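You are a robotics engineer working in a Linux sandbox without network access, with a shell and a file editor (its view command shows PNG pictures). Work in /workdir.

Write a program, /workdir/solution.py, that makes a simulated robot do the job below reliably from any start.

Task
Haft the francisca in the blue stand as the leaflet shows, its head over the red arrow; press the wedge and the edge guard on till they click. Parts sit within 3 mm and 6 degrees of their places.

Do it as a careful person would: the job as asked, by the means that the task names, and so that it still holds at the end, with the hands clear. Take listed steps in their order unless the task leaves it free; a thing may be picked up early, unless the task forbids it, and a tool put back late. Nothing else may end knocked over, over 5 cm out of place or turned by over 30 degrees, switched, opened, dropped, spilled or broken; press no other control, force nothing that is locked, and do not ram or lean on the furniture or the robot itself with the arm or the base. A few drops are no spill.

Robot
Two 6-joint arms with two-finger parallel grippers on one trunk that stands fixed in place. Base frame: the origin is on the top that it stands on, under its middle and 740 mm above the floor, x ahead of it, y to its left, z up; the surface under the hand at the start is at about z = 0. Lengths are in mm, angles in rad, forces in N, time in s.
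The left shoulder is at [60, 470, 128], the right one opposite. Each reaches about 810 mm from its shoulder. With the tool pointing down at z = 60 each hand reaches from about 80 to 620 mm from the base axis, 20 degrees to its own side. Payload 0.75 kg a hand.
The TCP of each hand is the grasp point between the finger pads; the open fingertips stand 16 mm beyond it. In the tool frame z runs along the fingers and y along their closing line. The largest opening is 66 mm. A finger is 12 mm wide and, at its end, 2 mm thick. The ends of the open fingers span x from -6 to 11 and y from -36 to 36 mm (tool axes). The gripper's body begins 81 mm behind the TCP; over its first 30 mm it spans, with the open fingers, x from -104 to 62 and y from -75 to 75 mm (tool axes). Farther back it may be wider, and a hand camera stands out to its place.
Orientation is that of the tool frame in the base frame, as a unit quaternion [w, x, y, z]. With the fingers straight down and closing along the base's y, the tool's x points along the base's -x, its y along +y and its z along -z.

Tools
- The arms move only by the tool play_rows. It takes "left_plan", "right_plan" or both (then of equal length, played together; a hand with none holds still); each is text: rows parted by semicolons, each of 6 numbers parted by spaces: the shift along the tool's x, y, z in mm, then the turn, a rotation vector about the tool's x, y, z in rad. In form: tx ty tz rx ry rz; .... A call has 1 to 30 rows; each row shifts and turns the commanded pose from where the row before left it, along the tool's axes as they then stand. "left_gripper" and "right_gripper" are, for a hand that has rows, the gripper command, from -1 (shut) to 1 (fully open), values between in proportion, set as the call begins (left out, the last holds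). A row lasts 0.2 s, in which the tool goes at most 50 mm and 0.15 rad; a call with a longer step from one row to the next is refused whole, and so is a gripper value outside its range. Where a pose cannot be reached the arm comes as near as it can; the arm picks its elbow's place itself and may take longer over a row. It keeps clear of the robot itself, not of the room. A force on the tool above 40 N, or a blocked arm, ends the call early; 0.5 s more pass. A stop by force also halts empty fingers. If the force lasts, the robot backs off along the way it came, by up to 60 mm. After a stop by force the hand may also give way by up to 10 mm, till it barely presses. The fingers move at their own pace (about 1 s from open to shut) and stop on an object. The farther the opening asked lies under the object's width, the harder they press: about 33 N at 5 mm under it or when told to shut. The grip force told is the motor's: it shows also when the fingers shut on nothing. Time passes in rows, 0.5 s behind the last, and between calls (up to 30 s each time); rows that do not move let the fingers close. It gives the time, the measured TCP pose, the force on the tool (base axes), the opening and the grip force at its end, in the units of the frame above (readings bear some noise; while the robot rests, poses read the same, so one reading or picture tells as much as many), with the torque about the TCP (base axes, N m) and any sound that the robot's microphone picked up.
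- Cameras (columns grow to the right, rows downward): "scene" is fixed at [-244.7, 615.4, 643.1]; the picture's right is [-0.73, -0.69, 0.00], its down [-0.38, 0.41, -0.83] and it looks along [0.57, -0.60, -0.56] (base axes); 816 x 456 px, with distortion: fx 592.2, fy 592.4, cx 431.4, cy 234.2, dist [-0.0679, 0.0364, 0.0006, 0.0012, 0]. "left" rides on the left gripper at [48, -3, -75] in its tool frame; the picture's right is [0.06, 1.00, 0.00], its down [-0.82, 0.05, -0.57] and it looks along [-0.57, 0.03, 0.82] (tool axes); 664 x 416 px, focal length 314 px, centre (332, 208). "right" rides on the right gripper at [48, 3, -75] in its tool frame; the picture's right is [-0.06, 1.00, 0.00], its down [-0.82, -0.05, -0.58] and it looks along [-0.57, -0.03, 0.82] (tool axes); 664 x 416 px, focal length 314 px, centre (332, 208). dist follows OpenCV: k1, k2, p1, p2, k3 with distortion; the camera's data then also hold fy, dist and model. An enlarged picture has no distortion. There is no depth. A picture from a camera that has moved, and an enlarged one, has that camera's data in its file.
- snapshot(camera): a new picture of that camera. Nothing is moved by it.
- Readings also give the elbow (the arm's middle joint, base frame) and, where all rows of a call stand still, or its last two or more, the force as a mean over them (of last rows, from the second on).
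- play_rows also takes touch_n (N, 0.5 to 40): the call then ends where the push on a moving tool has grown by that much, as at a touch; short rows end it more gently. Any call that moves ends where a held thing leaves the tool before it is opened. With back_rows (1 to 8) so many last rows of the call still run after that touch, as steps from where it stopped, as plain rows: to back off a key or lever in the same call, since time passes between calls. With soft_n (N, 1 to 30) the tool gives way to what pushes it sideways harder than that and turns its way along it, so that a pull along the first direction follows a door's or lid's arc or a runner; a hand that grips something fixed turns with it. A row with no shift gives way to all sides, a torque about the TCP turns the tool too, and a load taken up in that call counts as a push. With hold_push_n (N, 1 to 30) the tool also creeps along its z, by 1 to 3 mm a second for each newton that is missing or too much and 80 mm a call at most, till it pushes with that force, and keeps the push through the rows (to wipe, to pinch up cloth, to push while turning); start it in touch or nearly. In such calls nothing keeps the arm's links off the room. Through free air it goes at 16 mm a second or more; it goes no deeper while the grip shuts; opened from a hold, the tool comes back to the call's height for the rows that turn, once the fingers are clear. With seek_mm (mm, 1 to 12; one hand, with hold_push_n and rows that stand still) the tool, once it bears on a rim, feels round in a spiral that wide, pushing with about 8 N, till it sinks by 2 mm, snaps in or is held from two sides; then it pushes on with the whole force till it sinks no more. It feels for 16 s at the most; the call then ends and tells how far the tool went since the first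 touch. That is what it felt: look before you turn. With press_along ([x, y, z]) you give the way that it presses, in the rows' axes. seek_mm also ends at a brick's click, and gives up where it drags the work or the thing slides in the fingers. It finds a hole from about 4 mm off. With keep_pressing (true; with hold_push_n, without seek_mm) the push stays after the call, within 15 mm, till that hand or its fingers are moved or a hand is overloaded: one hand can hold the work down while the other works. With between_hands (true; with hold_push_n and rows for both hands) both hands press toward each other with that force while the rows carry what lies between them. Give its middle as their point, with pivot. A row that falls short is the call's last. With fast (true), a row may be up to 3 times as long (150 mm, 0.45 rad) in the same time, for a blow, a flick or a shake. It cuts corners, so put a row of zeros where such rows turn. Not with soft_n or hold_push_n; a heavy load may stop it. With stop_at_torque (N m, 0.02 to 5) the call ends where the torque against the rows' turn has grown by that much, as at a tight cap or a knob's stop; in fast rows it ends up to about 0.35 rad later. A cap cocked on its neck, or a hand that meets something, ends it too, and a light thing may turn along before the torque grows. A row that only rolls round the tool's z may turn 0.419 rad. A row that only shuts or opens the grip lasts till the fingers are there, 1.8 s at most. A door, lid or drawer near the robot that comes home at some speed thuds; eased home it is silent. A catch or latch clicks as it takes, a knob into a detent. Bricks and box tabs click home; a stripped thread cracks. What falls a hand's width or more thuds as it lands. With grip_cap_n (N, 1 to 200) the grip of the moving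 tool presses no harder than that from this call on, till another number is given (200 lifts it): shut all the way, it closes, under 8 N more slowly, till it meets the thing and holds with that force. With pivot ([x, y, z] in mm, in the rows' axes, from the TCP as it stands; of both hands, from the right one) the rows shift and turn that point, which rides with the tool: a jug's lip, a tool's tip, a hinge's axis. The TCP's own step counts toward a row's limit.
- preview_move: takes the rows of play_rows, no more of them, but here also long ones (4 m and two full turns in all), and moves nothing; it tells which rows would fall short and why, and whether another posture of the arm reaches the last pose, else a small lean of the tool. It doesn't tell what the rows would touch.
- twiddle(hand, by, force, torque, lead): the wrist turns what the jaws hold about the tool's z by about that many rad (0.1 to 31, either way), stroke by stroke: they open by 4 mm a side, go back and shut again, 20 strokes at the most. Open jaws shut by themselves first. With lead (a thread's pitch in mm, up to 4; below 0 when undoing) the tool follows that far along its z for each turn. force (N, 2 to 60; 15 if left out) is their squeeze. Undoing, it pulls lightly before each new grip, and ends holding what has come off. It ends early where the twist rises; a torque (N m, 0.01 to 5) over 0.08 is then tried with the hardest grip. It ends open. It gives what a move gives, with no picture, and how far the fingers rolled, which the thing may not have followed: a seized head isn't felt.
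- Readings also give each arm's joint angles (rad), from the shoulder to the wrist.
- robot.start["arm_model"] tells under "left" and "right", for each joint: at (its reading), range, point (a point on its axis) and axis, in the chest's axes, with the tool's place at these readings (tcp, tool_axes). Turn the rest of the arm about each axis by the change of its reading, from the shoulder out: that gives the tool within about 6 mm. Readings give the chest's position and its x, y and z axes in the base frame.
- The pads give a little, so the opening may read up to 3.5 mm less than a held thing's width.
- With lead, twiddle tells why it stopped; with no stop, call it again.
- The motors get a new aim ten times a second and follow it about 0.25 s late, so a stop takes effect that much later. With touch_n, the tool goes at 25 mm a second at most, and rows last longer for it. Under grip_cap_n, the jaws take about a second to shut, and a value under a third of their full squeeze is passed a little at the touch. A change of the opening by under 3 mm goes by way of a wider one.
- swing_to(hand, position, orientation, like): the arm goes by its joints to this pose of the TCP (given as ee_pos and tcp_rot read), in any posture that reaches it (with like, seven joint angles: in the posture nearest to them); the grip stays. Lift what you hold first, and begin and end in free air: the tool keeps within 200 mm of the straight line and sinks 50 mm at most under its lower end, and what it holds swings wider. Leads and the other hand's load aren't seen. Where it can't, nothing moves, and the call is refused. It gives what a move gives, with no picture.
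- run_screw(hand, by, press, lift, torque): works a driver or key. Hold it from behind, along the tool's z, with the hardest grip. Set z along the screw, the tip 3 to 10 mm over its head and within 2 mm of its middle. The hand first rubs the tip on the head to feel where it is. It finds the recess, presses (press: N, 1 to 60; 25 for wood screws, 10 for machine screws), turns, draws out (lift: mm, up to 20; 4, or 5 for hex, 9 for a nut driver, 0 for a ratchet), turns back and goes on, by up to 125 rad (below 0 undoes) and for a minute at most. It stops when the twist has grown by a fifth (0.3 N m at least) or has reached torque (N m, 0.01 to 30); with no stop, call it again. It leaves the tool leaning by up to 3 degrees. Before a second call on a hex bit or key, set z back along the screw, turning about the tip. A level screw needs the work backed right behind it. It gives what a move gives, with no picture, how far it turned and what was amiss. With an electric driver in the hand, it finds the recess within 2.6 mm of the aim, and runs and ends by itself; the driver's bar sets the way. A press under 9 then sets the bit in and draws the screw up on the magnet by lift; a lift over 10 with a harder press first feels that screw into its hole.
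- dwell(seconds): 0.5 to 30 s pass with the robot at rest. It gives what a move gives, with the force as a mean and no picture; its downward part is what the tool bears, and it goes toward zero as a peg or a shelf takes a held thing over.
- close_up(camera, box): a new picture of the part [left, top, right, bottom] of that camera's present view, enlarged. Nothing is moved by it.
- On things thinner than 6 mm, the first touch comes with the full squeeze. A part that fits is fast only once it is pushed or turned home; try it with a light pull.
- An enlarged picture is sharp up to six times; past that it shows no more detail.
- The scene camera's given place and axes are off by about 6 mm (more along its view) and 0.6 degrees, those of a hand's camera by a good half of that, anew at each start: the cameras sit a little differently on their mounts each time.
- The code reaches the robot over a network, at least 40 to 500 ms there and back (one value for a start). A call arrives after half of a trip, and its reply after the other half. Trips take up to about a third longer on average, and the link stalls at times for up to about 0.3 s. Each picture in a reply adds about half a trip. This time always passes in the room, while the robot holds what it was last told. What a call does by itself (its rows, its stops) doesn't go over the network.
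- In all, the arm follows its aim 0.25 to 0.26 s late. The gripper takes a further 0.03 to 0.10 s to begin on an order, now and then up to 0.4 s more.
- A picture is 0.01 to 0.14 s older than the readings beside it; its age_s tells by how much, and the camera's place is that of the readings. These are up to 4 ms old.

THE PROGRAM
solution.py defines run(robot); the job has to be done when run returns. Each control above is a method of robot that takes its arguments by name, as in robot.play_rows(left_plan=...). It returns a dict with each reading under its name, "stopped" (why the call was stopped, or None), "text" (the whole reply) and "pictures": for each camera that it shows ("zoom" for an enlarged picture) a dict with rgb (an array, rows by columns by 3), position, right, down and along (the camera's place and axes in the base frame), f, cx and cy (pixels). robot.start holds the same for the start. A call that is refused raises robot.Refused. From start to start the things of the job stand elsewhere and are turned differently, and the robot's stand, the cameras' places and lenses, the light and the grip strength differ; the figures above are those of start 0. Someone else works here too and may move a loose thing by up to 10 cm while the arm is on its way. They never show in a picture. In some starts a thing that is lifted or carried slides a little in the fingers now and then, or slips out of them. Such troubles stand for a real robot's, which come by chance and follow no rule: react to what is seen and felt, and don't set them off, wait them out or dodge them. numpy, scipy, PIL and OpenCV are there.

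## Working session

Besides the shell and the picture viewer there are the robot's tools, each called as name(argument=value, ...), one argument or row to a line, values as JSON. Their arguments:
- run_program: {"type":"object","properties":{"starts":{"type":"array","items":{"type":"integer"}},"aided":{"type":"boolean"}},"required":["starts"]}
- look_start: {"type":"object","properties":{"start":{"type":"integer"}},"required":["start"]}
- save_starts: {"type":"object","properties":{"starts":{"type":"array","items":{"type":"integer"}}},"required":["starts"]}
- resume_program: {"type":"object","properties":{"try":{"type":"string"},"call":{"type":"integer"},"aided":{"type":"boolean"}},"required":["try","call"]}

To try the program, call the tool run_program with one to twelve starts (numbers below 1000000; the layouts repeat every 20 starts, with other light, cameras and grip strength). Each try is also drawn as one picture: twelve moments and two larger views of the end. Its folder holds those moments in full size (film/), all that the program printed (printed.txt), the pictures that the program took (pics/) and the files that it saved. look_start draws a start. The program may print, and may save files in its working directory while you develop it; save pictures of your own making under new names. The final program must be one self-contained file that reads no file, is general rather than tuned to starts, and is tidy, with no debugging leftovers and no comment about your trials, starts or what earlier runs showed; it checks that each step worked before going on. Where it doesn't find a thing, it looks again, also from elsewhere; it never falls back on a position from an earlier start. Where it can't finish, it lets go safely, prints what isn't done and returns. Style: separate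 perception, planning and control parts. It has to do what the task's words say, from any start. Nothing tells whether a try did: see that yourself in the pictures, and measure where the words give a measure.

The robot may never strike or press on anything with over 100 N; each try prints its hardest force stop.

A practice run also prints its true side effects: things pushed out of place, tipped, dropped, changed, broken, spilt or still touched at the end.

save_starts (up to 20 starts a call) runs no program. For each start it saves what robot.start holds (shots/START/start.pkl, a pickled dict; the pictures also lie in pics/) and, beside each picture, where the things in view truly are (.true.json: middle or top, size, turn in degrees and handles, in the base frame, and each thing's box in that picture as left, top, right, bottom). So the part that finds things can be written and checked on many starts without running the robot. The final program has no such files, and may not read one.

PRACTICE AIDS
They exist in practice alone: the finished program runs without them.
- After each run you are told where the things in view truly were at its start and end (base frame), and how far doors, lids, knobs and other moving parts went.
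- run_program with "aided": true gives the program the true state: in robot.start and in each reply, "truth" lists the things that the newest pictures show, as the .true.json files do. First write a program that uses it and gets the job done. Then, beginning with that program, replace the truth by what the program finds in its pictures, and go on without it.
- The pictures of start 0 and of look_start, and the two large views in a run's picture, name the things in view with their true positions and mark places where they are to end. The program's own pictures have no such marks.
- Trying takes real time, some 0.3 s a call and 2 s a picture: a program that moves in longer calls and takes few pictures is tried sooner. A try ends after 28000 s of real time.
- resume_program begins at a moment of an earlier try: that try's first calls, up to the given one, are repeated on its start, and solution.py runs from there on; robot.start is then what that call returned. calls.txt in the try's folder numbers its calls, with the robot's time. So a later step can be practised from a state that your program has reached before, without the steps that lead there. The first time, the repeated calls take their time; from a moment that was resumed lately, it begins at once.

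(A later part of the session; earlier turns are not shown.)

```bash
cd /workdir/dev; cat src/g_plan.py src/k_control.py
```

```text
# ======================================================================================
# Planning
# ======================================================================================

def finger_points():
    """Points on the finger at +y, as it stands when shut."""
    sections = [(16, -1, 8.8, 0, 1.3), (-34, -16, 19.3, 3.4, 21.7), (-49, -26, 32, 2.5, 26), (-81, -22, 25, 2.5, 26)]
    z, *limits = np.array(sections[::-1]).T
    points = []
    for at in (16, 12, 8, 3, -2, -8, -14, -21, -28, -35, -42, -49, -59, -70):
        x0, x1, y0, y1 = (np.interp(at, z, limit) for limit in limits)
        points += [(x, y, at) for x in np.linspace(x0, x1, 3 if at > -25 else 4) for y in (y0, y1)]
    return np.array(points)


FINGER_POINTS = finger_points()
LINK_POINTS = [np.vstack([solid.surface(spacing) for solid in solids])
               for solids, spacing in ((UPPER_ARM_SOLIDS[1:], 45), (FOREARM_SOLIDS, 40), (GRIPPER_SOLIDS, 19))]
PART_POINTS = {kind: np.vstack([solid.surface(10) for solid in solids]) for kind, solids in SOLIDS.items()}
FAR = 30.0


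def distances(points, solids, far=FAR):
    """Each point's least distance from the solids, up to far."""
    flat = points.reshape(-1, 3)
    least = np.full(len(flat), far)
    columns, low, high = np.ascontiguousarray(flat.T), flat.min(0), flat.max(0)
    for solid in solids:
        reach = np.abs(solid.t[:3, :3]) @ solid.half + far
        a, b = solid.t[:3, 3] - reach, solid.t[:3, 3] + reach
        if (a < high).all() and (b > low).all():
            near = np.nonzero((columns[2] < b[2]) & (columns[1] > a[1]) & (columns[1] < b[1])
                              & (columns[0] > a[0]) & (columns[0] < b[0]) & (columns[2] > a[2]))[0]
            least[near] = np.minimum(least[near], solid.distance(flat[near]))
    return least.reshape(points.shape[:-1])


def clearance(points, solids, far=FAR):
    return distances(points, solids, far).min(-1)


def hand_clearance(tools, opening, solids, fine=False):
    """The room left round a hand. In fine work a little room at the finger tips counts for more."""
    finger = FINGER_POINTS + np.multiply.outer(opening, Y / 2)[..., None, :]
    gain = np.interp(FINGER_POINTS[:, 2], [-30, 12], [1.2, 4]) if fine else 1.0
    room = np.minimum(*((distances(apply(tools, finger * [1, s, 1]), solids) * gain).min(-1) for s in (1, -1)))
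    return np.minimum(room, clearance(apply(tools, LINK_POINTS[2]), solids))


def arm_clearance(side, q, opening, solids, load=None, fine=False):
    """The room left round a whole arm, with the points of its load (tool axes), in these postures."""
    upper, fore, tool = arm_frames(side, q)
    links = np.concatenate([apply(upper, LINK_POINTS[0]), apply(fore, LINK_POINTS[1])], -2)
    room = np.minimum(hand_clearance(tool, opening, solids, fine), clearance(links, solids, FAR + 5) - 5)
    front = LINK_POINTS[2][LINK_POINTS[2][:, 2] > -150]
    if load is not None:
        room = np.minimum(room, clearance(apply(tool, load), solids))
        front = np.vstack([front, load[::4]])
    own = np.minimum(clearance(apply(inv(fore) @ tool, front), FOREARM_SOLIDS[:2]) * 3,
                     clearance(apply(inv(upper) @ tool, front), UPPER_ARM_SOLIDS))
    return np.where(joint_room(q) < 0, -FAR, np.minimum(room, own))


def line(a, b, spacing=10.0):
    """Poses on the straight way from a to b, both included."""
    turn = log_rot(a[:3, :3].T @ b[:3, :3])
    count = int(max(np.linalg.norm(b[:3, 3] - a[:3, 3]), 200 * np.linalg.norm(turn)) / spacing) + 2
    return np.array([pose(a[:3, 3] + s * (b[:3, 3] - a[:3, 3]), a[:3, :3] @ exp_rot(s * turn))
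                     for s in np.linspace(0, 1, count)])


def joint_line(a, b, spacing=0.05):
    return np.linspace(a, b, int(np.abs((b - a) * [1, 1, 0.8, 0.5, 0.5, 0.4]).max() / spacing) + 2)


def smooth(q):
    """Whether the joints follow a row of near poses without a leap or a limit."""
    return joint_room(q).min() >= 0 and np.abs(np.diff(q, axis=0)).max(initial=0) < 0.22


class Router:
    """Finds a way of one arm, in its joints, that keeps clear of the solids."""

    MARGIN = 27.0
    SHIFTS = np.array([np.outer(np.arange(0, 161, 10), unit(d)) for d in itertools.product((-1, 0, 1), repeat=3) if any(d)])

    def __init__(self, side, opening, solids, load=None):
        self.room = functools.partial(arm_clearance, side, opening=opening, solids=solids, load=load)
        self.side, self.random = side, np.random.default_rng(0)

    def free(self, a, b):
        """Whether a leg keeps the margin, which shrinks to the room that there is at the way's ends."""
        for spacing, leeway in ((0.05, 1), (0.015, 3)):
            q = joint_line(a, b, spacing)
            rooms = self.room(q)
            need = np.min([room - leeway + 60 * np.abs(q - end).max(1) for end, room in self.ends], 0)
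            if (rooms < np.minimum(need, self.margin - leeway + 1)).any():
                return False
            if rooms.min() > 15:
                break
        return True

    def route(self, start, goal):
        if self.room(goal[None])[0] < -5:
            return None
        start = np.clip(start, JOINT_LOW, JOINT_HIGH)
        for self.margin, legs in ((self.MARGIN, 0), (16.0, 0), (16.0, 3)):
            out, into = self.way_out(start, legs), self.way_out(goal, legs)[::-1]
            a, b = out[-1], into[0]
            self.ends = list(zip((a, b), self.room(np.array([a, b]))))
            corners = [a, b] if self.free(a, b) else self.search(a, b)
            if corners:
                corners = out[:-1] + self.shorten(corners) + into[1:]
                return np.vstack([joint_line(a, b) for a, b in zip(corners, corners[1:])])
        return None

    def way_out(self, q, legs):
        """Postures that lead from a tight spot to more room, in straight legs that lose hardly any."""
        path = [q]
        for _ in range(legs or 2 * int(self.room(q[None])[0] < 10)):
            ways = inverse(self.side, shifted(forward(self.side, path[-1]), self.SHIFTS))
            rooms = self.room(ways.reshape(-1, 6)).reshape(ways.shape[:2])
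            able = np.minimum.accumulate(rooms, 1) > rooms[:, :1] - 1.5
            able &= np.maximum.accumulate(np.abs(np.diff(ways, axis=1, prepend=ways[:, :1])).max(2), 1) < 0.22
            merit = np.where(able, np.minimum(rooms, self.MARGIN), -np.inf) - 0.05 * np.arange(rooms.shape[1])
            k, steps = np.unravel_index(merit.argmax(), merit.shape)
            path += list(ways[k, 1:steps + 1])
        return path

    def search(self, start, goal):
        """Grows a tree from either end, at first by lifting and backing the hand, till they meet."""
        trees = [[[start]], [[goal]]]
        hints = [(k, inverse(self.side, shifted(t, up * Z - back * t[:3, 2])))
                 for up, back in ((90, 0), (40, 70), (180, 40), (0, 120), (260, 0))
                 for k, t in enumerate(forward(self.side, np.array([start, goal])))]
        for n in range(400):
            k, q = hints[n] if n < len(hints) else (n % 2, None)
            branch = trees[k][0]
            if q is None:
                branch = trees[k][self.random.integers(len(trees[k]))]
                q = branch[-1] + self.random.normal(size=6) * [0.35, 0.3, 0.35, 0.7, 0.5, 0.7]
            q = np.clip(q, JOINT_LOW, JOINT_HIGH)
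            if self.room(q[None])[0] < self.margin or not self.free(branch[-1], q):
                continue
            trees[k].append(branch + [q])
            for other in sorted(trees[1 - k], key=lambda path: np.abs(path[-1] - q).sum())[:3]:
                if self.free(q, other[-1]):
                    return (trees[k][-1] + other[::-1])[::1 - 2 * k]
        return None

    def shorten(self, corners):
        kept, i = [corners[0]], 0
        while i < len(corners) - 1:
            i = next(j for j in range(len(corners) - 1, i, -1) if j == i + 1 or self.free(corners[i], corners[j]))
            kept.append(corners[i])
        return kept


# ======================================================================================
# Control
# ======================================================================================

class Trouble(Exception):
    """A step did not work."""


class Joints:
    """How far each soft joint's aim has to lie from the angle that is wanted of it."""

    SAG = np.array([0, 0.62, 0.6, 0.8, 0.36, 0]) * DEG / 300
    LOAD = np.array([0, 0.51, 0.5, 1.6, 1.3, 0]) * DEG / 300
    FRICTION = np.array([0.3, 0.12, 0.17, 0.12, 0.12, 0.31]) * DEG
    WEIGHT = {"head": 1.0, "haft": 0.25}

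    def __init__(self, state):
        self.state, self.bias, self.drag, self.lead = state, np.zeros(6), np.zeros(6), np.zeros(6)

    def aim(self, q, lead):
        """The aim for angles q, with lead (-1 to 1) the way in which each joint is to overcome its friction."""
        side, held = self.state.side, self.state.held
        _, fore, tool = arm_frames(side, q)
        slopes = jacobian(side, q)
        elbow, wrist = (slopes[2] + cross(slopes[3:].T, point - tool[:3, 3])[:, 2]
                        for point in (fore[:3, 3], tool[:3, 3] - HAND_LENGTH * tool[:3, 2]))
        lever = np.r_[0, 0.6 * wrist[1:3] + 0.4 * slopes[2, 1:3] + [0.35 * elbow[1], 0], slopes[2, 3:]]
        sag = self.SAG * lever + self.LOAD * slopes[2] * (self.WEIGHT.get(held.kind, 0) if held else 0)
        return q + sag + self.bias + lead * np.maximum(self.FRICTION + 0.5 * np.abs(sag) + self.drag, 0)

    def aims(self, path):
        keep = np.exp(-np.abs(path[-1] - self.state.q).max() / 0.5)
        self.bias, self.drag, at, aims = self.bias * keep, self.drag * keep, self.state.q, []
        for q in path:
            moves = (np.abs(q - at) > 0.08 * DEG) | ((q - at) * self.lead > 0)
            self.lead, at = np.where(moves, np.sign(q - at), 0), np.where(moves, q, at)
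            aims.append(self.aim(at, self.lead))
        return aims

    def learn(self, wanted):
        short = np.abs(self.lead) * np.clip(wanted - self.state.q, -DEG, DEG)
        self.bias += 0.5 * short
        self.drag += 0.3 * short * self.lead


class Arm:
    """Drives one arm so that its tool truly gets where it is sent."""

    def __init__(self, robot, world, side):
        self.robot, self.world, self.side, self.state = robot, world, side, world.arms[side]
        self.joints = Joints(self.state)
        self.aim, self.aim_known = self.joints.aim(self.state.q, 0), False

    def note(self, reply):
        self.world.update(reply)
        self.world.sounds += re.findall(r"[a-z]+", str(reply.get("heard") or ""))
        return reply

    def anchor(self):
        """Tells the robot the commanded pose outright, which a stop leaves known only roughly."""
        if not self.aim_known:
            t, q = forward(self.side, self.aim), self.aim
            x, y, z, w = Rotation.from_matrix(t[:3, :3]).as_quat()
            with contextlib.suppress(self.robot.Refused):
                self.note(self.robot.swing_to(hand=self.side, position=t[:3, 3].tolist(), orientation=[w, x, y, z],
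                                              like=[*q[:2].tolist(), 0.0, *q[2:].tolist()]))
                self.aim_known = True

    def play(self, aims, speed):
        """Sends joint aims as rows of at most this length."""
        dense = np.vstack([joint_line(a, b, 0.01)[1:] for a, b in zip([self.aim, *aims], aims)])
        tools = forward(self.side, np.vstack([self.aim, dense]))
        shifts = np.linalg.norm(np.diff(tools[:, :3, 3], axis=0), axis=1)
        turns = Rotation.from_matrix(np.swapaxes(tools[:-1, :3, :3], 1, 2) @ tools[1:, :3, :3]).magnitude()
        way = np.cumsum(np.maximum(shifts / speed, turns / min(0.11, speed / 250)))
        marks = np.unique(np.r_[np.searchsorted(way, np.arange(1, way[-1])), len(way) - 1])
        marks = np.r_[marks, marks[-1], marks[-1]]
        for k in range(0, len(marks), 30):
            q = np.vstack([self.aim, dense[marks[k:k + 30]]])
            t = forward(self.side, q)
            rows = ";".join(" ".join("%.5f" % v for v in gap(a, b)) for a, b in zip(t, t[1:]))
            reply = self.note(self.robot.play_rows(**{self.side + "_plan": rows}))
            self.aim = q[-1]
            if reply["stopped"] or "out of reach" in reply["text"]:
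                self.aim, self.aim_known = self.joints.aim(self.state.q, 0), False
                raise Trouble("the %s arm was stopped: %s" % (self.side, reply["stopped"] or "out of reach"))
            if self.state.held and self.state.width < SHUT:
                raise Trouble("the %s has slipped out of the fingers" % self.state.held.kind)

    def follow(self, tools, speed, free=True):
        """Takes the tool through true poses. In free air the joints' ways are learnt from where it ends."""
        path = self.state.calibration.joints(np.asarray(tools))
        self.play(self.joints.aims(path), speed)
        if free:
            self.joints.learn(path[-1])

    def go(self, t, speed=15.0, free=True):
        """Moves the tool straight to t."""
        self.follow(line(self.state.t, t)[1:], speed, free)

    def settle(self, t, mm=1.0, tries=3):
        """Corrects the tool's pose till it is this near to t."""
        for _ in range(tries):
            shift, turn = distance(self.state.t, t)
            if shift > mm or turn > mm * DEG:
                self.go(t, 8.0)

    def relax(self):
        """Leaves the arm where it is, pressing on nothing."""
        self.joints.lead = np.zeros(6)
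        self.play([self.joints.aim(self.state.q, 0)], 8.0)

    def grip(self, opening):
        command = float(np.clip(2 * opening / OPEN - 1, -1, 1))
        self.note(self.robot.play_rows(**{self.side + "_plan": "0 0 0 0 0 0", self.side + "_gripper": command}))

    def obstacles(self):
        """What the arm must keep clear of. Space where unseen things may lie does not count while the arm is in it."""
        state, world = self.state, self.world
        entered = [solid for solid in world.unknown if arm_clearance(self.side, state.posture[None], state.width, [solid]) < 0]
        return [solid for solid in world.solids([state.held]) if solid not in entered] + world.arms[OTHER[self.side]].solids()

    def route(self, t):
        state, held = self.state, self.state.held
        load = apply(held.node.t, PART_POINTS[held.kind]) if held else None
        return Router(self.side, state.width, self.obstacles(), load).route(state.posture, inverse(self.side, t))

    def travel(self, *goals):
        """Takes the tool to the first of the goals to which there is a clear way."""
        q = next((q for q in map(self.route, goals) if q is not None), None)
        if q is None:
            raise Trouble("the %s arm finds no clear way" % self.side)
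        self.anchor()
        self.follow(forward(self.side, q[1:]), 22.0 if self.state.held else 36.0)

    def park(self, place=PARKS[0]):
        if distance(self.state.t, park_tool(self.side, *place))[0] > 60:
            self.travel(park_tool(self.side, *place))
        if self.state.width < OPEN - 5 and not self.state.held:
            self.grip(OPEN)


def make_room(arms, side):
    """Gets the other arm out of this one's way, if need be by parking this one first."""
    try:
        arms[OTHER[side]].park()
    except Trouble:
        arms[side].park()
        arms[OTHER[side]].park()
```

```bash
cd /workdir/dev; cat src/c_models.py src/e_world.py
```

```text
# The fixtures' frame has its origin on the table under the socket; the arrow points along -y.
# The parts' frames have z along the haft and x along the oval's long axis, toward the edge.

HAFT_BALANCE, HAFT_SHOULDER, HAFT_TIP, HAFT_THICKNESS = 134.0, 235.5, 312.0, 21.8
ARROW_SHELL = prism([(0, -101.1), (17, -76.4), (5.9, -76.4), (5.9, -43), (-5.9, -43), (-5.9, -76.4), (-17, -76.4)],
                    8, 8.1, RED)
ARROW = Mesh(ARROW_SHELL)


def stand_mesh():
    bolts = [turned_shell([(7.2, 7.2, 8), (7.2, 7.2, 12.8)], STEEL, place=pose((x, y, 0)), n=6)
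             for x in (-37, 37) for y in (-102, 47)]
    socket = turned_shell([(21.3, 25.8, 8), (21.3, 25.8, 15.8), (15.7, 20.3, 15.8), (14.7, 19.2, 8.1)], BLUE, True)
    return Mesh(box(-50, 50, -115, 60, 0, 8, BLUE), socket, ARROW_SHELL, *bolts)


def cradle_mesh():
    blocks = [box(x0, x1, y - 7.5, y + 7.5, z0, z1, WALNUT) for y in (-80, 85)
              for x0, x1, z0, z1 in ((-144, -96, 4, 13), (-144, -139.6, 13, 20.5), (-100.4, -96, 13, 20.5))]
    return Mesh(box(-144, -96, -114.5, 92, 0, 4, WALNUT), *blocks)


def haft_mesh():
    profile = [(16, 11.4, 0), (18, 13.4, 3.2), (18, 13.4, 68), (15, 10.9, 68), (15, 10.9, 235.5),
               (12.5, 8.5, 235.5), (12.5, 8.5, 306.8), (10.3, 6.3, 312)]
    slot = [slab(-a, a, -b, b, z) for a, b, z in ((12.4, 1.0, 286), (11.9, 2.5, 306.8), (9.1, 2.9, 312))]
    return Mesh(turned_shell(profile, WOOD, n=40), loft(slot, WOOD))


def head_mesh():
    sections = []
    for x, low, high in ((17, 2.9, 34.5), (36, 11.4, 36.3), (55, 15.3, 43.5), (75, 14.3, 55.4),
                         (96, 6.8, 69.8), (116.5, -2.2, 80.2)):
        xs = np.array([116.5, 120.1, 121.4, 120.1, 116.5]) if x > 100 else np.full(5, x)
        zs, half = np.linspace(low, high, 5), 7.9 - 0.062 * (xs - 17)
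        sections.append(np.vstack([np.c_[xs, -half, zs], np.c_[xs, half, zs][::-1]]))
    eye = turned_shell([(19.7, 13.7, 0), (19.7, 13.7, 37.6), (14, 9.8, 37.6), (14, 9.8, 0)], STEEL, True)
    return Mesh(eye, box(-23, -17, -7.9, 7.9, 1.8, 36, STEEL), loft(sections, STEEL))


def tube_mesh(a, b, inner_a, inner_b, length, paint, slack=0.2):
    profile = [(a, b, -length / 2), (a, b, length / 2), (inner_a, inner_b, length / 2), (inner_a, inner_b, -length / 2)]
    return Mesh(turned_shell(profile, paint, True, n=36), slack=slack)


def slab(x0, x1, y0, y1, z):
    return np.array([(x0, y0, z), (x1, y0, z), (x1, y1, z), (x0, y1, z)], float)


def guard_mesh():
    channel = [(44.6, 4.1, 7), (44.6, 4.1, -13.4), (49.2, 7.35, -13.4), (49.2, 7.35, 7), (48, 7.35, 7.3)]
    spine = [(45.8 + 2.2 * np.cos(a), 5.15 + 2.2 * np.cos(a), 11.3 + 2.2 * np.sin(a)) for a in np.arange(5) * np.pi / 8]
    return Mesh(loft([slab(-a, a, -b, b, z) for a, b, z in channel + spine], RED))


def finger_mesh(side, sections):
    return Mesh(loft([slab(x0, x1, side * y0, side * y1, z) for x0, x1, y0, y1, z in sections], BLACK))


FIXTURES = {
    "stand": stand_mesh(),
    "left board": Mesh(box(-70, 80, 140, 340, 0, 10, WALNUT),
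                       turned_shell([(8, 11.5, 10), (8, 11.5, 24)], WALNUT, place=pose((45, 290.5, 0)), n=16)),
    "right board": Mesh(box(-90, 80, -405, -215, 0, 10, WALNUT), box(-62, -38, -275, -235, 10, 23.6, WALNUT),
                        turned_shell([(13.8, 18, 10), (13.8, 18, 34.3), (8.5, 12.5, 34.3), (8.5, 12.5, 70)], WALNUT,
                                     place=pose((35, -255, 0)), n=24)),
    "cradle": cradle_mesh(),
}
MESHES = {
    "haft": haft_mesh(),
    "ring": tube_mesh(18.7, 14.7, 16.2, 12.2, 14, BRASS),
    "grip": tube_mesh(18.85, 14.95, 16.3, 12.4, 90, RUST, 0.4),
    "collar": tube_mesh(16.7, 12.6, 13.6, 9.4, 28, RUST),
    "head": head_mesh(),
    "wedge": Mesh(loft([slab(-10, 10, -0.8, 0.8, 0), slab(-10, 10, -3.5, 3.5, 43)], WALNUT)),
    "guard": guard_mesh(),
}
FINGER_TIPS = [finger_mesh(s, [(-1, 8.8, 0, 1.3, 16), (-16, 19.3, 3.4, 21.7, -34)]) for s in (1, -1)]
FINGER_ROOTS = [finger_mesh(s, [(-16, 20, 2.5, 21, -30), (-22, 29, 2.5, 24, -41), (-26, 32, 2.5, 26, -49),
                                (-26, 30, 2.5, 26, -57), (-20, 23, 2.5, 26, -62), (-20, 23, 2.5, 26, -81)])
                for s in (1, -1)]


class Solid:
    """A box, with its four edges along z rounded, that stands for a thing in tests of clearance."""

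    def __init__(self, x0, x1, y0, y1, z0, z1, rounding=0.0, place=pose()):
        self.t = place @ pose(((x0 + x1) / 2, (y0 + y1) / 2, (z0 + z1) / 2))
        self.half, self.rounding = np.abs([x1 - x0, y1 - y0, z1 - z0]) / 2, rounding

    def moved(self, t):
        other = copy.copy(self)
        other.t = t @ self.t
        return other

    def distance(self, points):
        d = np.abs((points - self.t[:3, 3]) @ self.t[:3, :3]) - self.half
        flat = d[:, :2] + self.rounding
        side = np.hypot(*np.maximum(flat, 0).T) + np.minimum(flat.max(1), 0) - self.rounding
        return np.hypot(np.maximum(side, 0), np.maximum(d[:, 2], 0)) + np.minimum(np.maximum(side, d[:, 2]), 0)

    def surface(self, spacing):
        """Points spread over the solid's faces."""
        grid = np.array(list(itertools.product(*(np.linspace(-h, h, int(2 * h / spacing) + 2) for h in self.half))))
        grid = grid[np.isclose(np.abs(grid), self.half).any(1)]
        core = np.clip(grid[:, :2], self.rounding - self.half[:2], self.half[:2] - self.rounding)
        out = np.linalg.norm(grid[:, :2] - core, axis=1, keepdims=True)
        grid[:, :2] = core + (grid[:, :2] - core) * np.minimum(self.rounding / np.maximum(out, 1e-9), 1)
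        return apply(self.t, grid)

    def shell(self):
        a, b, h = self.half
        if self.rounding:
            return turned_shell([(a, b, -h), (a, b, h)], BLACK, place=self.t, n=12)
        return box(-a, a, -b, b, -h, h, BLACK, self.t)


def rod(a, b, z0, z1, place=pose()):
    return Solid(-a, a, -b, b, z0, z1, min(a, b), place)


NECK = pose((37, 0, 24.3), rot_y(-15 * DEG))
SOLIDS = {
    "haft": [rod(18, 13.4, 0, 68), rod(15, 10.9, 68, 235.5), rod(12.5, 8.5, 235.5, 312)],
    "ring": [rod(18.7, 14.7, -7, 7)],
    "grip": [rod(18.5, 14.6, -45, 45)],
    "collar": [rod(16.5, 12.4, -14, 14)],
    "head": [Solid(-23, 19.7, -13.7, 13.7, 0, 37.6, 12), Solid(-20, 21, -7, 7, -14.3, 14.3, place=NECK),
             Solid(55, 90, -5, 5, 11, 62), Solid(88, 121, -3, 3, -2, 80)],
    "wedge": [Solid(-10, 10, -3.2, 3.2, 0, 43)],
    "guard": [Solid(-49, 49, -7.4, 7.4, -13.7, 13.7)],
}
TUBES, CLICKING = ("ring", "grip", "collar"), ("wedge", "guard")
OVALS = ("haft", *TUBES)
HALF_TURNS = [pose(), pose(rot=rot_z(np.pi)), pose(rot=rot_x(np.pi)), pose(rot=rot_y(np.pi))]
SYMMETRIES = {"haft": HALF_TURNS[:2], "ring": HALF_TURNS, "grip": HALF_TURNS, "collar": HALF_TURNS,
              "head": HALF_TURNS[:1], "wedge": HALF_TURNS[:2], "guard": HALF_TURNS[:2]}
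FIXTURE_SOLIDS = [
    Solid(-50, 50, -115, 60, -20, 8), rod(21.3, 25.8, 0, 15.8),
    *(rod(7, 7, 0, 12.8, pose((x, y, 0))) for x in (-37, 37) for y in (-102, 47)),
    Solid(-70, 80, 140, 340, -20, 10), rod(8, 11.5, 0, 24, pose((45, 290.5, 0))),
    Solid(-90, 80, -405, -215, -20, 10), Solid(-62, -38, -275, -235, 0, 23.6),
    rod(13.8, 18, 0, 34.3, pose((35, -255, 0))), rod(8.5, 12.5, 0, 70, pose((35, -255, 0))),
    Solid(-144, -96, -114.5, 92, -20, 4), Solid(-144, -96, -87.5, -72.5, 0, 20.5), Solid(-144, -96, 77.5, 92.5, 0, 20.5),
]
PLACES = {"haft": pose((-120, 130, 25), rot_x(np.pi / 2) @ rot_z(0.21)),
          "head": pose((35, -255, 34.5), rot_z(-np.pi / 2)), "wedge": pose((-50, -255, 10), rot_z(-np.pi / 2))}

PANEL = pose((0, -96.4, 6.1), rot_x(-0.522))
LEAFLET = Mesh(box(-211, 211, 0, 1, 0, 293.5, PAPER, PANEL))
LEAFLET_SOLIDS = [Solid(-211, 211, 0, 40, -7, 294, place=PANEL), Solid(-211, 211, -60, 97, 0, 60),
                  Solid(-211, 211, 20, 97, 0, 200)]

TABLE = Solid(-900, 1500, -1500, 1500, -400, 0)
WALLS = [Solid(368, 1500, -1500, 1500, 0, 1500), Solid(-1200, 1500, -1500, -648, 0, 1500),
         Solid(-1200, 1500, 645, 1500, 0, 1500)]
POLE = pose((-3, 0, 103), rot_y(-19 * DEG))
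TRUNK = [rod(50, 50, 0, 44), Solid(-36, 36, -36, 36, 44, 100, 15), rod(24, 24, 0, 700, POLE)]
ARM_BASES = [solid.moved(pose(SHOULDER[hand] * [1, 1, 0])) for hand in HANDS
             for solid in (rod(107, 107, 0, 6), rod(72, 72, 0, 80), Solid(-205, 0, -60, 60, 0, 58))]


def keep_outs(margin):
    """Where the robot refuses to go for fear of meeting itself."""
    return [rod(55 + margin / 2, 55 + margin / 2, 0, 50), Solid(-400, 70, -130, 130, 400, 1000, 60, POLE),
            *(rod(103 + margin, 103 + margin, 0, 95, pose(SHOULDER[hand] * [1, 1, 0])) for hand in HANDS)]


WIDE_KEEP_OUTS, TIGHT_KEEP_OUTS = keep_outs(15), keep_outs(0)

UPPER_ARM_SOLIDS = [Solid(-32, 32, -50, 50, -45, 70), Solid(-18, 18, -19, 19, 70, 250), Solid(-22, 75, -38, 38, 250, 322)]
FOREARM_SOLIDS = [Solid(-22, 22, -38, 38, -20, 70), Solid(-20, 20, -24, 24, 70, 230), Solid(-30, 30, -36, 36, 230, 320)]
GRIPPER_SOLIDS = [Solid(-28, 30, -75, 75, -108, -81), Solid(-32, 32, -32, 32, -200, -108),
                  Solid(-104, -55, -26, 26, -147, -100, 8), Solid(-55, -30, -15, 15, -150, -115),
                  Solid(30, 64, -13, 13, -93, -69)]
FINGER_RAIL = Solid(-8, 25, -40, 40, -81, -71)
LINK_SOLIDS = (UPPER_ARM_SOLIDS, FOREARM_SOLIDS, GRIPPER_SOLIDS)
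LINK_MESHES = [Mesh(*(solid.shell() for solid in solids)) for solids in LINK_SOLIDS]
TRUNK_MESH = Mesh(*(solid.shell() for solid in TRUNK + ARM_BASES))
TRUNK_FOOT = Mesh(turned_shell([(50, 50, 0), (50, 50, 43)], STEEL))
OPEN, SHUT = 66.0, 2.0
PAD = np.array([3.5, 0.0, 8.0])


# ======================================================================================
# What is known of the robot and the room
# ======================================================================================

class Calibration:
    """How a hand truly stands for its joint readings: a Kalman filter on its offsets.

    The state holds six joint offsets, the offset of the arm's base, that of the tool,
    and an offset of the tool that holds only near the posture at which it was seen.
    """

    SPREAD = np.r_[np.array([1.0, 1.0, 1.0, 2.5, 2.0, 3.0]) * DEG,
                   [6.0] * 3, [0.4 * DEG] * 3, [0.4] * 3, [0.3 * DEG] * 3, [0.8] * 3, [0.25 * DEG] * 3]

    def __init__(self, side):
        self.side, self.mean, self.cov = side, np.zeros(24), np.diag(self.SPREAD ** 2)

    def frames(self):
        shoulder = pose(SHOULDER[self.side])
        return step(shoulder, self.mean[6:12]) @ inv(shoulder), step(pose(), self.mean[12:18] + self.mean[18:])

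    def tool(self, q):
        base, tool = self.frames()
        return base @ forward(self.side, q + self.mean[:6]) @ tool

    def joints(self, t):
        base, tool = self.frames()
        return inverse(self.side, inv(base) @ t @ inv(tool)) - self.mean[:6]

    def slopes(self, q):
        t = self.tool(q)
        base = np.eye(6)
        base[:3, 3:] = cross(np.eye(3), t[:3, 3] - SHOULDER[self.side]).T
        own = np.kron(np.eye(2), t[:3, :3].T)
        return np.hstack([own @ jacobian(self.side, q + self.mean[:6]), own @ base, np.eye(6), np.eye(6)])

    def node(self, node, q):
        """Sets a node to the tool's pose, with its uncertainty."""
        slopes = self.slopes(q)
        node.t = node.prior = self.tool(q)
        node.info = np.linalg.inv(slopes @ self.cov @ slopes.T)

    def learn(self, node, q, covariance):
        """Takes over what a fit has made of the tool's node."""
        gain = self.cov @ self.slopes(q).T @ node.info
        self.mean = self.mean + gain @ gap(node.prior, node.t)
        self.cov = self.cov - gain @ (np.linalg.inv(node.info) - covariance) @ gain.T
        self.node(node, q)

    def travel(self, way, spread=1.0):
        """Lets the local offset fade over a way of the joints (rad)."""
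        keep = np.r_[np.ones(18), np.full(6, np.exp(-way / 0.6))]
        self.mean = self.mean * keep
        self.cov = self.cov * np.outer(keep, keep) + np.diag((1 - keep ** 2) * (spread * self.SPREAD) ** 2)


class ArmState:
    """An arm as it stands now: joint readings, true tool pose, opening, and what it holds."""

    def __init__(self, side, reading, picture):
        self.side, self.calibration, self.held, self.q = side, Calibration(side), None, None
        self.node, self.fingers = Node(pose()), [Node(pose()), Node(pose())]
        self.links = [Node(pose()), Node(pose()), self.node]
        self.tips = [Body(mesh, self.node, finger) for mesh, finger in zip(FINGER_TIPS, self.fingers)]
        self.roots = [Body(mesh, self.node, finger) for mesh, finger in zip(FINGER_ROOTS, self.fingers)]
        self.bodies = [Body(mesh, link) for mesh, link in zip(LINK_MESHES, self.links)]
        self.update(reading)
        self.told_mount = inv(forward(side, self.q)) @ camera_pose(picture)
        self.mount = Node(self.told_mount, 3, 0.3)

    def update(self, reading):
        w, x, y, z = reading[self.side + "_tcp_rot"]
        self.width = float(reading[self.side + "_gripper_width"])
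        self.force = np.array(reading[self.side + "_force"], float)
        self.move(pose(reading[self.side + "_ee_pos"], Rotation.from_quat([x, y, z, w]).as_matrix()))

    def move(self, told):
        q = inverse(self.side, told)
        if self.q is not None:
            self.calibration.travel(np.abs(q - self.q).max(), 2.5 if self.held and self.held.kind == "head" else 1.0)
        self.q = q
        self.calibration.node(self.node, q)
        self.links[0].t, self.links[1].t, _ = arm_frames(self.side, self.posture)
        for finger, sign in zip(self.fingers, (1, -1)):
            finger.t = pose((0, sign * self.width / 2, 0))

    @property
    def t(self):
        return self.node.t

    @property
    def doubt(self):
        """The spread (rad) of the tool's orientation."""
        return np.sqrt(np.diag(np.linalg.inv(self.node.info))[3:].max())

    @property
    def posture(self):
        """The joint angles at which a flawless arm would have its tool where this one's is."""
        return inverse(self.side, self.t)

    def solids(self):
        return arm_solids(self.side, self.t, self.width)

    def hold(self, part):
        """Takes a part to be between the pads, where it can slide and swivel but hardly turn otherwise."""
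        part.put(part.t, [self.node])
        part.node.expect(part.node.t, 2, [0.8, 4, 0.8], PAD)
        self.held = part

    def let_go(self):
        self.held.put(self.held.t)
        self.held = None


def arm_solids(side, tool, opening):
    half = opening / 2 + 24
    fingers = [Solid(-26, 32, -half, half, -81, -30), Solid(-12, 16, -half + 6, half - 6, -30, 16)]
    frames = (*arm_frames(side, inverse(side, tool))[:2], tool, tool)
    return [solid.moved(t) for t, solids in zip(frames, LINK_SOLIDS + (fingers,)) for solid in solids]


class Part(Body):
    """One of the things to be put together. Its pose hangs from the room, a hand or the part that carries it."""

    def __init__(self, kind, base, home, gates, out=Z):
        """Its seat is the pose home on a base, entered against out through openings at the distances in gates."""
        self.kind, self.node = kind, Node(pose())
        super().__init__(MESHES[kind], self.node)
        self.base, self.home, self.gates, self.out = base, home, gates, out
        self.paint, self.moves, self.failed_picks = self.mesh.paint[0], 0, []
        self.known = self.examined = self.fitted = False

    def put(self, t, parents=(), mm=1.0, deg=1.0):
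        """Sets the part's pose in the room, from now on riding with the parents."""
        self.chain, self.known = [*parents, self.node], True
        self.node.t = inv(chain_pose(parents)) @ t
        self.node.expect(self.node.t, mm, deg)

    def trade_places(self, other):
        """Swaps all that is known of where two like parts lie."""
        for name in ("node", "chain", "examined", "moves", "failed_picks"):
            mine, theirs = getattr(self, name), getattr(other, name)
            setattr(self, name, theirs)
            setattr(other, name, mine)

    def solids(self, t=None):
        return [solid.moved(self.t if t is None else t) for solid in SOLIDS[self.kind]]

    def seat(self, short=0.0):
        """The part's pose this far short of its seat, on its base as that stands or is going to."""
        pending = isinstance(self.base, Part) and not self.base.fitted
        return (self.base.seat() if pending else self.base.t) @ shifted(self.home, short * self.out)

    def twist(self):
        """How far the part is turned from its seat about its own z."""
        return gap(self.seat(), self.t)[5]

    def doubt_twist(self, deg):
        """Sets the prior's spread for the part's turn about its own z."""
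        covariance = np.linalg.inv(self.node.info)
        covariance[5], covariance[:, 5], covariance[5, 5] = 0, 0, (deg * DEG) ** 2
        self.node.info = np.linalg.inv(covariance)

    def relabel(self, symmetry):
        self.node.t = self.node.t @ symmetry
        self.node.prior = self.node.prior @ symmetry
        axes = np.kron(np.eye(2), symmetry[:3, :3])
        self.node.info = axes.T @ self.node.info @ axes

    def mount(self):
        """Takes the part to sit on its base, with the play that it has there."""
        self.put(self.seat(), self.base.chain)
        tilt = 0.8 if self.kind in ("haft", *CLICKING) else 2.0
        self.node.expect(self.node.t, 0.7 + 1.5 * self.out, [tilt, tilt, 0.8 if self.kind in CLICKING else 3])

    def accept(self):
        """Takes the part to be fitted. How an oval is turned shows too poorly from the side to be measured anew."""
        self.fitted = True
        if self.kind in OVALS:
            self.doubt_twist(0.7)
            self.node.prior = self.node.prior @ pose(rot=rot_z(self.twist()))


def assembly(stand):
    """The parts in the leaflet's order."""
    def on_haft(kind, z, levels):
        return Part(kind, haft, pose((0, 0, z)), [level - z - MESHES[kind].low[2] for level in levels])
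    haft = Part("haft", stand, pose((0, 0, -44), rot_z(-np.pi / 2)), [60.0])
    sleeves = [on_haft(kind, z, (HAFT_TIP, HAFT_SHOULDER)) for kind, z in (("ring", 75), ("grip", 127), ("ring", 179))]
    collar, head, wedge = (on_haft(kind, z, [HAFT_TIP]) for kind, z in (("collar", 249.5), ("head", 263.5), ("wedge", 287)))
    return [haft, *sleeves, collar, head, wedge, Part("guard", head, pose((116, 0, 39), rot_y(np.pi / 2)), [19.0], X)]


class World:
    def __init__(self, reading, pictures):
        self.arms = {side: ArmState(side, reading, pictures[side]) for side in HANDS}
        self.scene = Node(camera_pose(pictures["scene"]), 10, 0.8)
        self.stand, self.leaflet, self.unknown, self.sounds = Node(pose()), None, [], []
        self.fixtures = [Body(mesh, self.stand) for mesh in FIXTURES.values()]
        self.trunk, self.keep_outs, self.walls = Body(TRUNK_MESH), WIDE_KEEP_OUTS, []
        self.parts = assembly(self.fixtures[0])

    def update(self, reading):
        for arm in self.arms.values():
            arm.update(reading)

    def known_parts(self, but=()):
        return [part for part in self.parts if part.known and part not in but]

    def fitted_parts(self):
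        return [part for part in self.parts if part.fitted]

    def bodies(self):
        return self.known_parts() + self.fixtures

    def explained(self, view, paint):
        """The known things that could be taken in a view for a part of this paint, or hide it."""
        alike = {RED: [Body(ARROW, self.stand)], WALNUT: self.fixtures[1:], STEEL: view.blockers}
        return self.known_parts() + alike.get(paint, [])

    def fixture_solids(self):
        return [solid.moved(self.stand.t) for solid in FIXTURE_SOLIDS]

    def fixed_solids(self):
        leaflet = [solid.moved(self.leaflet.t) for solid in LEAFLET_SOLIDS] if self.leaflet else []
        return [TABLE, *self.walls, *TRUNK, *ARM_BASES, *self.keep_outs, *leaflet, *self.fixture_solids()]

    def ground(self, points):
        """The height of the table or fixture under each point."""
        heights = np.zeros(len(points))
        for solid in self.fixture_solids():
            top = solid.t[2, 3] + solid.half[2]
            heights = np.maximum(heights, top * (solid.distance(points * [1, 1, 0] + (top - 1) * Z) < 0))
        return heights

    def solids(self, but=()):
        return self.fixed_solids() + self.unknown + [s for part in self.known_parts(but) for s in part.solids()]

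    def blockers(self, camera):
        """What may stand in a camera's sight, other than the things of the job."""
        found = [self.trunk] + ([self.leaflet] if self.leaflet else [])
        for side, arm in self.arms.items():
            found += arm.tips + arm.roots + (arm.bodies[:2] if side == camera else arm.bodies)
        return found


def camera_pose(picture):
    u, _, v = np.linalg.svd(np.c_[picture["right"], picture["down"], picture["along"]])
    return pose(picture["position"], u @ v)
```

```bash
cd /workdir/dev; cat sub.py; cat t106.py; cat rj.py; python3 t106.py 049_start209 049_start227; ls ../runs/049_start209 ../runs/049_start227 2>/dev/null | head -30; ls /workdir
```

```text
def sub(f,*pairs):
    f=f if '/' in f else '/workdir/dev/src/'+f
    s=open(f).read()
    for a,b in pairs:
        assert s.count(a)==1,(f,a,s.count(a))
        s=s.replace(a,b)
    open(f,'w').write(s)
from rj import *
import re
for run in sys.argv[1:]:
    txt=open(glob.glob(f'/workdir/runs/{run}*')[0]+'/dev.txt').read()
    st=int(re.findall(r'STATE (\d+)',txt)[-1])
    j=job(run,st,0); w=j.world; p=j.pending()[0]; p.known=True; w.keep_outs=TIGHT_KEEP_OUTS
    print(run,p.kind,P(p.t),p.t[:3,:3].round(2).T,'moves',p.moves,len(p.failed_picks),'stand',P(w.stand.t),'leaflet',P(w.leaflet.t))
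    tools,widths,costs=grasps(p.kind); S=w.solids([p]); T=p.t@tools
    for side in HANDS:
        ok=(T[:,2,2]<-0.1)&(joint_room(inverse(side,T))>0); room=hand_clearance(T[ok],widths[ok]+10,S,True)
        print(side,'reach',ok.sum(),'room>2',(room>2).sum(),'best',np.sort(room)[-5:])
        idx=np.nonzero(ok)[0][np.argsort(-room)[:6]]
        for i in idx:
            c=Carry(p,None,side,pose(),tools[i],widths[i]); c.back=28.; c.opening=widths[i]+11
            q=inverse(side,np.array(c.pick_corners(p.t)))
            print('   z',T[i][:3,2].round(2),'x',T[i][:3,0].round(2),'pick',np.round(c.pick_room(p.t,S),1),arm_clearance(side,q,c.opening,S,fine=True).round(),joint_room(q).round(2),[(P(s.t).round(),round(r,1)) for s in S for r in [arm_clearance(side,q,c.opening,[s],fine=True).min()] if r<6][:3])
"""replays a job from a saved state with the recorded replies"""
from dv import *
import lib,collections
class Stop(BaseException): pass
class Fake:
    class Refused(Exception): pass
    def __init__(s,L,n,lens,upto): s.L,s.n,s.upto=L,n,upto; s.start={'pictures':lens}
    def __getattr__(s,name):
        def f(**k):
            if s.n>=s.upto: raise Stop
            s.n+=1; m,kk,d=s.L[s.n]
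            if m!=name: print('diverged at',s.n,m,name); raise Stop
            s.last=d; return withrgb(d)
        return f
def job(run,st,upto):
    run=glob.glob(f'/workdir/runs/{run}*')[0]
    k,n,w,samples,prep,arms,lens=pickle.load(open(f'{run}/state{int(st):02d}.pkl','rb')); r=Fake(readlog(run+'/log.pkl'),n,lens,upto)
    for p in w.parts: p.mesh=MESHES[p.kind]
    w.keep_outs=WIDE_KEEP_OUTS; w.walls=[x.moved(w.stand.t) for x in WALLS]; j=Job.__new__(Job); j.world=w; j.eyes=Eyes(r,w); j.eyes.samples=samples; j.arms={h:Arm(r,w,h) for h in HANDS}; j.prepared=prep
    for h,a in j.arms.items(): a.joints,a.aim,a.aim_known=arms[h]
    j.survey=Survey(w,j.eyes,j.arms); j.survey.calibrated=True; j.troubles=collections.Counter(); j.planner=Planner(w)
    j.survey.earlier={}; j.r=r
    return j
def go(j):
    try:
        while True: j.advance()
    except Stop: pass
049_start209 ring [405.9 172.1  16.2] [[ 0.79 -0.    0.61]
 [-0.61  0.    0.79]
 [-0.   -1.   -0.  ]] moves 0 2 stand [265.4  31.4   0. ] leaflet [516.2 293.    0. ]
left reach 1410 room>2 0 best [-19.   -18.93 -18.93 -18.92 -18.92]
   z [ 0.38 -0.   -0.92] x [0. 1. 0.] pick [-20.1   inf] [ 30. -20.  30.] [0.49 0.42 0.55] [(array([ 300.,    0., -200.]), np.float64(-3.1)), (array([509., 293., 120.]), np.float64(-20.1))]
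   z [ 0.38 -0.   -0.92] x [-0. -1. -0.] pick [-20.1   inf] [ 30. -20.  30.] [0.16 0.14 0.22] [(array([ 300.,    0., -200.]), np.float64(-3.1)), (array([509., 293., 120.]), np.float64(-20.1))]
   z [ 0.38 -0.   -0.92] x [0. 1. 0.] pick [-20.1   inf] [ 30. -20.  30.] [0.49 0.43 0.56] [(array([ 300.,    0., -200.]), np.float64(-3.1)), (array([509., 293., 120.]), np.float64(-20.1))]
   z [ 0.38 -0.   -0.92] x [-0. -1. -0.] pick [-20.2   inf] [ 30. -20.  30.] [0.15 0.14 0.22] [(array([ 300.,    0., -200.]), np.float64(-3.1)), (array([509., 293., 120.]), np.float64(-20.2))]
   z [ 0.38 -0.   -0.92] x [0. 1. 0.] pick [-20.2   inf] [ 30. -20.  30.] [0.51 0.44 0.57] [(array([ 300.,    0., -200.]), np.float64(-3.1)), (array([509., 293., 120.]), np.float64(-20.2))]
   z [ 0.38 -0.   -0.92] x [-0. -1. -0.] pick [-20.2   inf] [ 30. -20.  30.] [0.14 0.13 0.21] [(array([ 300.,    0., -200.]), np.float64(-3.1)), (array([509., 293., 120.]), np.float64(-20.2))]
right reach 254 room>2 0 best [-21.17 -19.81 -19.8  -19.72 -19.71]
   z [ 0.22  0.82 -0.53] x [-0.31  0.57  0.76] pick [-20.9   inf] [ -0. -21.  15.] [0.02 0.04 0.1 ] [(array([ 300.,    0., -200.]), np.float64(-15.1)), (array([509., 293., 120.]), np.float64(-20.9))]
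   z [ 0.22  0.82 -0.53] x [-0.31  0.57  0.76] pick [-20.9   inf] [ -0. -21.  15.] [0.01 0.04 0.1 ] [(array([ 300.,    0., -200.]), np.float64(-15.1)), (array([509., 293., 120.]), np.float64(-20.9))]
   z [ 0.22  0.82 -0.53] x [-0.31  0.57  0.76] pick [-21.  inf] [ -0. -21.  16.] [0.01 0.03 0.08] [(array([ 300.,    0., -200.]), np.float64(-15.1)), (array([509., 293., 120.]), np.float64(-21.0))]
   z [ 0.22  0.82 -0.53] x [-0.31  0.57  0.76] pick [-21.  inf] [ -0. -21.  16.] [0.01 0.02 0.08] [(array([ 300.,    0., -200.]), np.float64(-15.1)), (array([509., 293., 120.]), np.float64(-21.0))]
   z [ 0.14  0.93 -0.35] x [ 0.35 -0.37 -0.86] pick [-21.7   inf] [ -7. -22.   2.] [0.19 0.12 0.14] [(array([ 300.,    0., -200.]), np.float64(-13.9)), (array([509., 293., 120.]), np.float64(-21.7)), (array([535., 293.,  30.]), np.float64(-3.2))]
   z [ 0.14  0.93 -0.35] x [ 0.35 -0.37 -0.86] pick [-21.7   inf] [ -7. -22.   2.] [0.19 0.12 0.14] [(array([ 300.,    0., -200.]), np.float64(-13.9)), (array([509., 293., 120.]), np.float64(-21.7)), (array([535., 293.,  30.]), np.float64(-1.9))]
049_start227 ring [281.8  98.8   7. ] [[ 1.   -0.01 -0.  ]
 [ 0.01  1.    0.  ]
 [ 0.   -0.    1.  ]] moves 1 1 stand [214.  -21.7   0. ] leaflet [408.4 186.3  -0.1]
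left reach 1889 room>2 0 best [-2.05 -1.41 -0.62 -0.19 -0.04]
   z [ 0.5  -0.5  -0.71] x [ 0.5  -0.5   0.71] pick [-30.  inf] [ 23.  -1. -30.] [ 0.01  0.02 -0.03] [(array([ 300.,    0., -200.]), np.float64(-30.0)), (array([1148.,  -26.,  750.]), np.float64(-30.0)), (array([  358., -1096.,   750.]), np.float64(-30.0))]
   z [ 0.5  -0.5  -0.71] x [-0.5   0.5  -0.71] pick [-30.  inf] [-30.  -1. -30.] [-0.    0.01 -0.03] [(array([ 300.,    0., -200.]), np.float64(-30.0)), (array([1148.,  -26.,  750.]), np.float64(-30.0)), (array([  358., -1096.,   750.]), np.float64(-30.0))]
   z [ 0.12 -0.12 -0.98] x [-0.69  0.7  -0.17] pick [-2. inf] [29. -2. 30.] [0.58 0.51 0.65] [(array([401., 187., 120.]), np.float64(-1.6)), (array([220., 218.,  -5.]), np.float64(-2.0))]
   z [ 0.26 -0.27 -0.93] x [-0.65  0.66 -0.37] pick [-2.5  inf] [30. -2. 30.] [0.29 0.22 0.37] [(array([401., 187., 120.]), np.float64(-2.5)), (array([220., 218.,  -5.]), np.float64(0.7))]
   z [ 0.56 -0.57 -0.6 ] x [-0.42  0.43 -0.8 ] pick [-2.1  inf] [18. -2. 30.] [0.17 0.1  0.08] [(array([401., 187., 120.]), np.float64(1.3)), (array([220., 218.,  -5.]), np.float64(-2.1))]
   z [ 0.5  -0.5  -0.71] x [-0.5   0.5  -0.71] pick [-30.  inf] [ 30.  -3. -30.] [ 0.    0.01 -0.03] [(array([ 300.,    0., -200.]), np.float64(-30.0)), (array([1148.,  -26.,  750.]), np.float64(-30.0)), (array([  358., -1096.,   750.]), np.float64(-30.0))]
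right reach 774 room>2 0 best [-9.23 -8.73 -8.36 -8.06 -8.02]
   z [ 0.72  0.41 -0.56] x [-0.49 -0.28 -0.83] pick [-13.2   inf] [-12.  -9.  -6.] [0.47 0.4  0.48] [(array([ 300.,    0., -200.]), np.float64(5.7)), (array([401., 187., 120.]), np.float64(5.4)), (array([214., -49.,  -6.]), np.float64(1.0))]
   z [ 0.7   0.39 -0.6 ] x [0.52 0.3  0.8 ] pick [-13.4   inf] [-12.  -9.  -7.] [0.47 0.41 0.48] [(array([ 300.,    0., -200.]), np.float64(-8.1)), (array([401., 187., 120.]), np.float64(5.4)), (array([214., -49.,  -6.]), np.float64(-3.0))]
   z [ 0.5   0.28 -0.82] x [-0.71 -0.4  -0.57] pick [-10.1   inf] [ -0. -10.  -4.] [0.46 0.39 0.45] [(array([401., 187., 120.]), np.float64(2.3)), (array([220., 218.,  -5.]), np.float64(-10.1)), (array([214., -21., 108.]), np.float64(-6.3))]
   z [ 0.41  0.4  -0.82] x [-0.58 -0.57 -0.57] pick [-11.4   inf] [-11. -10.  -6.] [0.36 0.34 0.44] [(array([401., 187., 120.]), np.float64(-10.1)), (array([220., 218.,  -5.]), np.float64(-4.7)), (array([214., -21., 108.]), np.float64(-11.4))]
   z [ 0.41  0.4  -0.82] x [0.58 0.57 0.57] pick [-13.3   inf] [-12. -11.  -7.] [0.35 0.32 0.43] [(array([401., 187., 120.]), np.float64(-10.6)), (array([220., 218.,  -5.]), np.float64(-4.1)), (array([214., -21., 108.]), np.float64(-12.0))]
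   z [ 0.7   0.39 -0.6 ] x [-0.52 -0.3  -0.8 ] pick [-14.3   inf] [-14.  -9.  -4.] [0.47 0.41 0.48] [(array([401., 187., 120.]), np.float64(5.5)), (array([214., -49.,  -6.]), np.float64(3.0)), (array([220., 218.,  -5.]), np.float64(-9.3))]
../runs/049_start209:
calls.txt
dev.txt
film
film.png
log.pkl
o001_guard.jpg
o002_guard.jpg
o003_guard.jpg
o004_guard.jpg
o005_guard.jpg
o006_guard.jpg
o007_guard.jpg
o008_guard.jpg
o009_guard.jpg
o010_guard.jpg
o011_haft.jpg
o012_haft.jpg
o013_haft.jpg
o014_haft.jpg
o015_haft.jpg
o016_hold.jpg
o017_haft.jpg
o018_hold.jpg
o019_hold.jpg
o020_haft.jpg
o021_haft.jpg
o022_haft.jpg
o023_haft.jpg
o024_hold.jpg
dev
pics
runs
shots
solution.py
start0
```

```bash
cd /workdir/dev; cat t100.py; cat t107.py; cat sm.sh; grep -n "RESTS\|^LYING\|UPRIGHT" src/*.py | head -20
```

```text
import glob,re,sys,collections
kind=sys.argv[1]; rows=[]
for f in sorted(glob.glob('/workdir/runs/0[2345]*/dev.txt')):
    L=open(f).read().split('\n'); run=f.split('/')[3]
    if int(run[:3])<29: continue
    for i,l in enumerate(L):
        if l.startswith('CARRY '+kind):
            blk=[]
            for m in L[i+1:]:
                if m.startswith('CARRY') or m.startswith('STATE'): break
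                blk.append(m)
            g=re.search(r'grasp (\[.*?\])',l); tk=[m for m in blk if m.strip().startswith('take')]; h=[m for m in blk if m.strip().startswith('hold')]
            if not tk or not g: continue
            tr=[re.sub(r'.*TROUBLE (the \w+ arm was stopped: stopped in row \d+ \(\w+ hand\): )?','',m)[:28] for m in blk if 'TROUBLE' in m]
            if any('FORCED' in m for m in blk): tr=['forced']
            rows.append((re.search(r' w (\d+)',l).group(1),g.group(1),run[:3]+'_'+run[9:],l.split()[2][0],'seat' if 'spot None' in l else 'spot',tk[0].split()[-1],re.search(r'\[.*?\]',h[0]).group(0) if h else '',tr[:1] or ''))
for r in sorted(rows): print(*r)
import glob,re,sys,collections,numpy as np
rows=[]
for f in sorted(glob.glob('/workdir/runs/0[3456]*/dev.txt')):
    L=open(f).read().split('\n'); run=f.split('/')[3]
    for i,l in enumerate(L):
        if l.startswith('CARRY '):
            blk=[]
            for m in L[i+1:]:
                if m.startswith('CARRY') or m.startswith('STATE'): break
                blk.append(m)
            tk=[m for m in blk if m.strip().startswith('take')]
            if not tk or any('FORCED' in m for m in blk): continue
            tr=[re.sub(r'.*TROUBLE (the \w+ arm was stopped: stopped in )?','',m)[:50] for m in blk if 'TROUBLE' in m]
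            e=np.array(re.search(r'\[(.*?)\]',tk[0]).group(1).split(),float)
            rows.append((l.split()[1],re.search(r' w (\d+)',l).group(1),run[:3]+'_'+run[9:],re.search(r'cost (\S+)',l).group(1),tk[0].split()[-1],e[:3],tr[:1]))
for kind in ('haft','ring','grip','collar','head','wedge','guard'):
    R=[r for r in rows if r[0]==kind]; n=np.array([np.linalg.norm(r[5]) for r in R])
    print(kind,len(R),'err pct',np.percentile(n,[50,80,90,95]).round(1),'troubles',sum(bool(r[6]) for r in R))
    for r,x in zip(R,n):
        if r[6] or x>4: print('   ',*r[1:])
#!/bin/bash
# short summary of runs
for d in /workdir/runs/$1*; do echo "== $d"; grep -E "CARRY|FORCED|TROUBLE|LOOSE|inspect|press|Traceback|Error|False short" $d/dev.txt | sed -e 's/ grasp .*call/ call/' -e 's/ t None//' | cut -c1-${2:-130}; done
src/f_find.py:80:UPRIGHT, LYING, ON_END = np.eye(3), rot_x(np.pi / 2), rot_y(np.pi / 2)
src/f_find.py:81:RESTS = {"haft": [LYING], "ring": [UPRIGHT, LYING], "grip": [UPRIGHT, LYING], "collar": [UPRIGHT, LYING],
src/f_find.py:82:         "head": [LYING, LYING.T, UPRIGHT, LYING @ LYING], "wedge": [LYING, ON_END], "guard": [UPRIGHT, LYING, ON_END]}
src/f_find.py:106:    for rest in RESTS[kind]:
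src/f_find.py:148:        for turn, rest in itertools.product(rot_z(np.arange(0, np.pi, min(8 / mesh.radius, 0.2))), RESTS[kind]):
src/h_grasp.py:199:    STAGES = {"haft": [LYING], "ring": [UPRIGHT], "grip": [UPRIGHT, LYING], "collar": [UPRIGHT],
src/h_grasp.py:200:              "head": [LYING, LYING.T], "wedge": [LYING], "guard": [UPRIGHT, ON_END]}
src/h_grasp.py:262:        steady = sorted((rest @ symmetry[:3, :3] for rest in RESTS[part.kind] for symmetry in SYMMETRIES[part.kind]),
```

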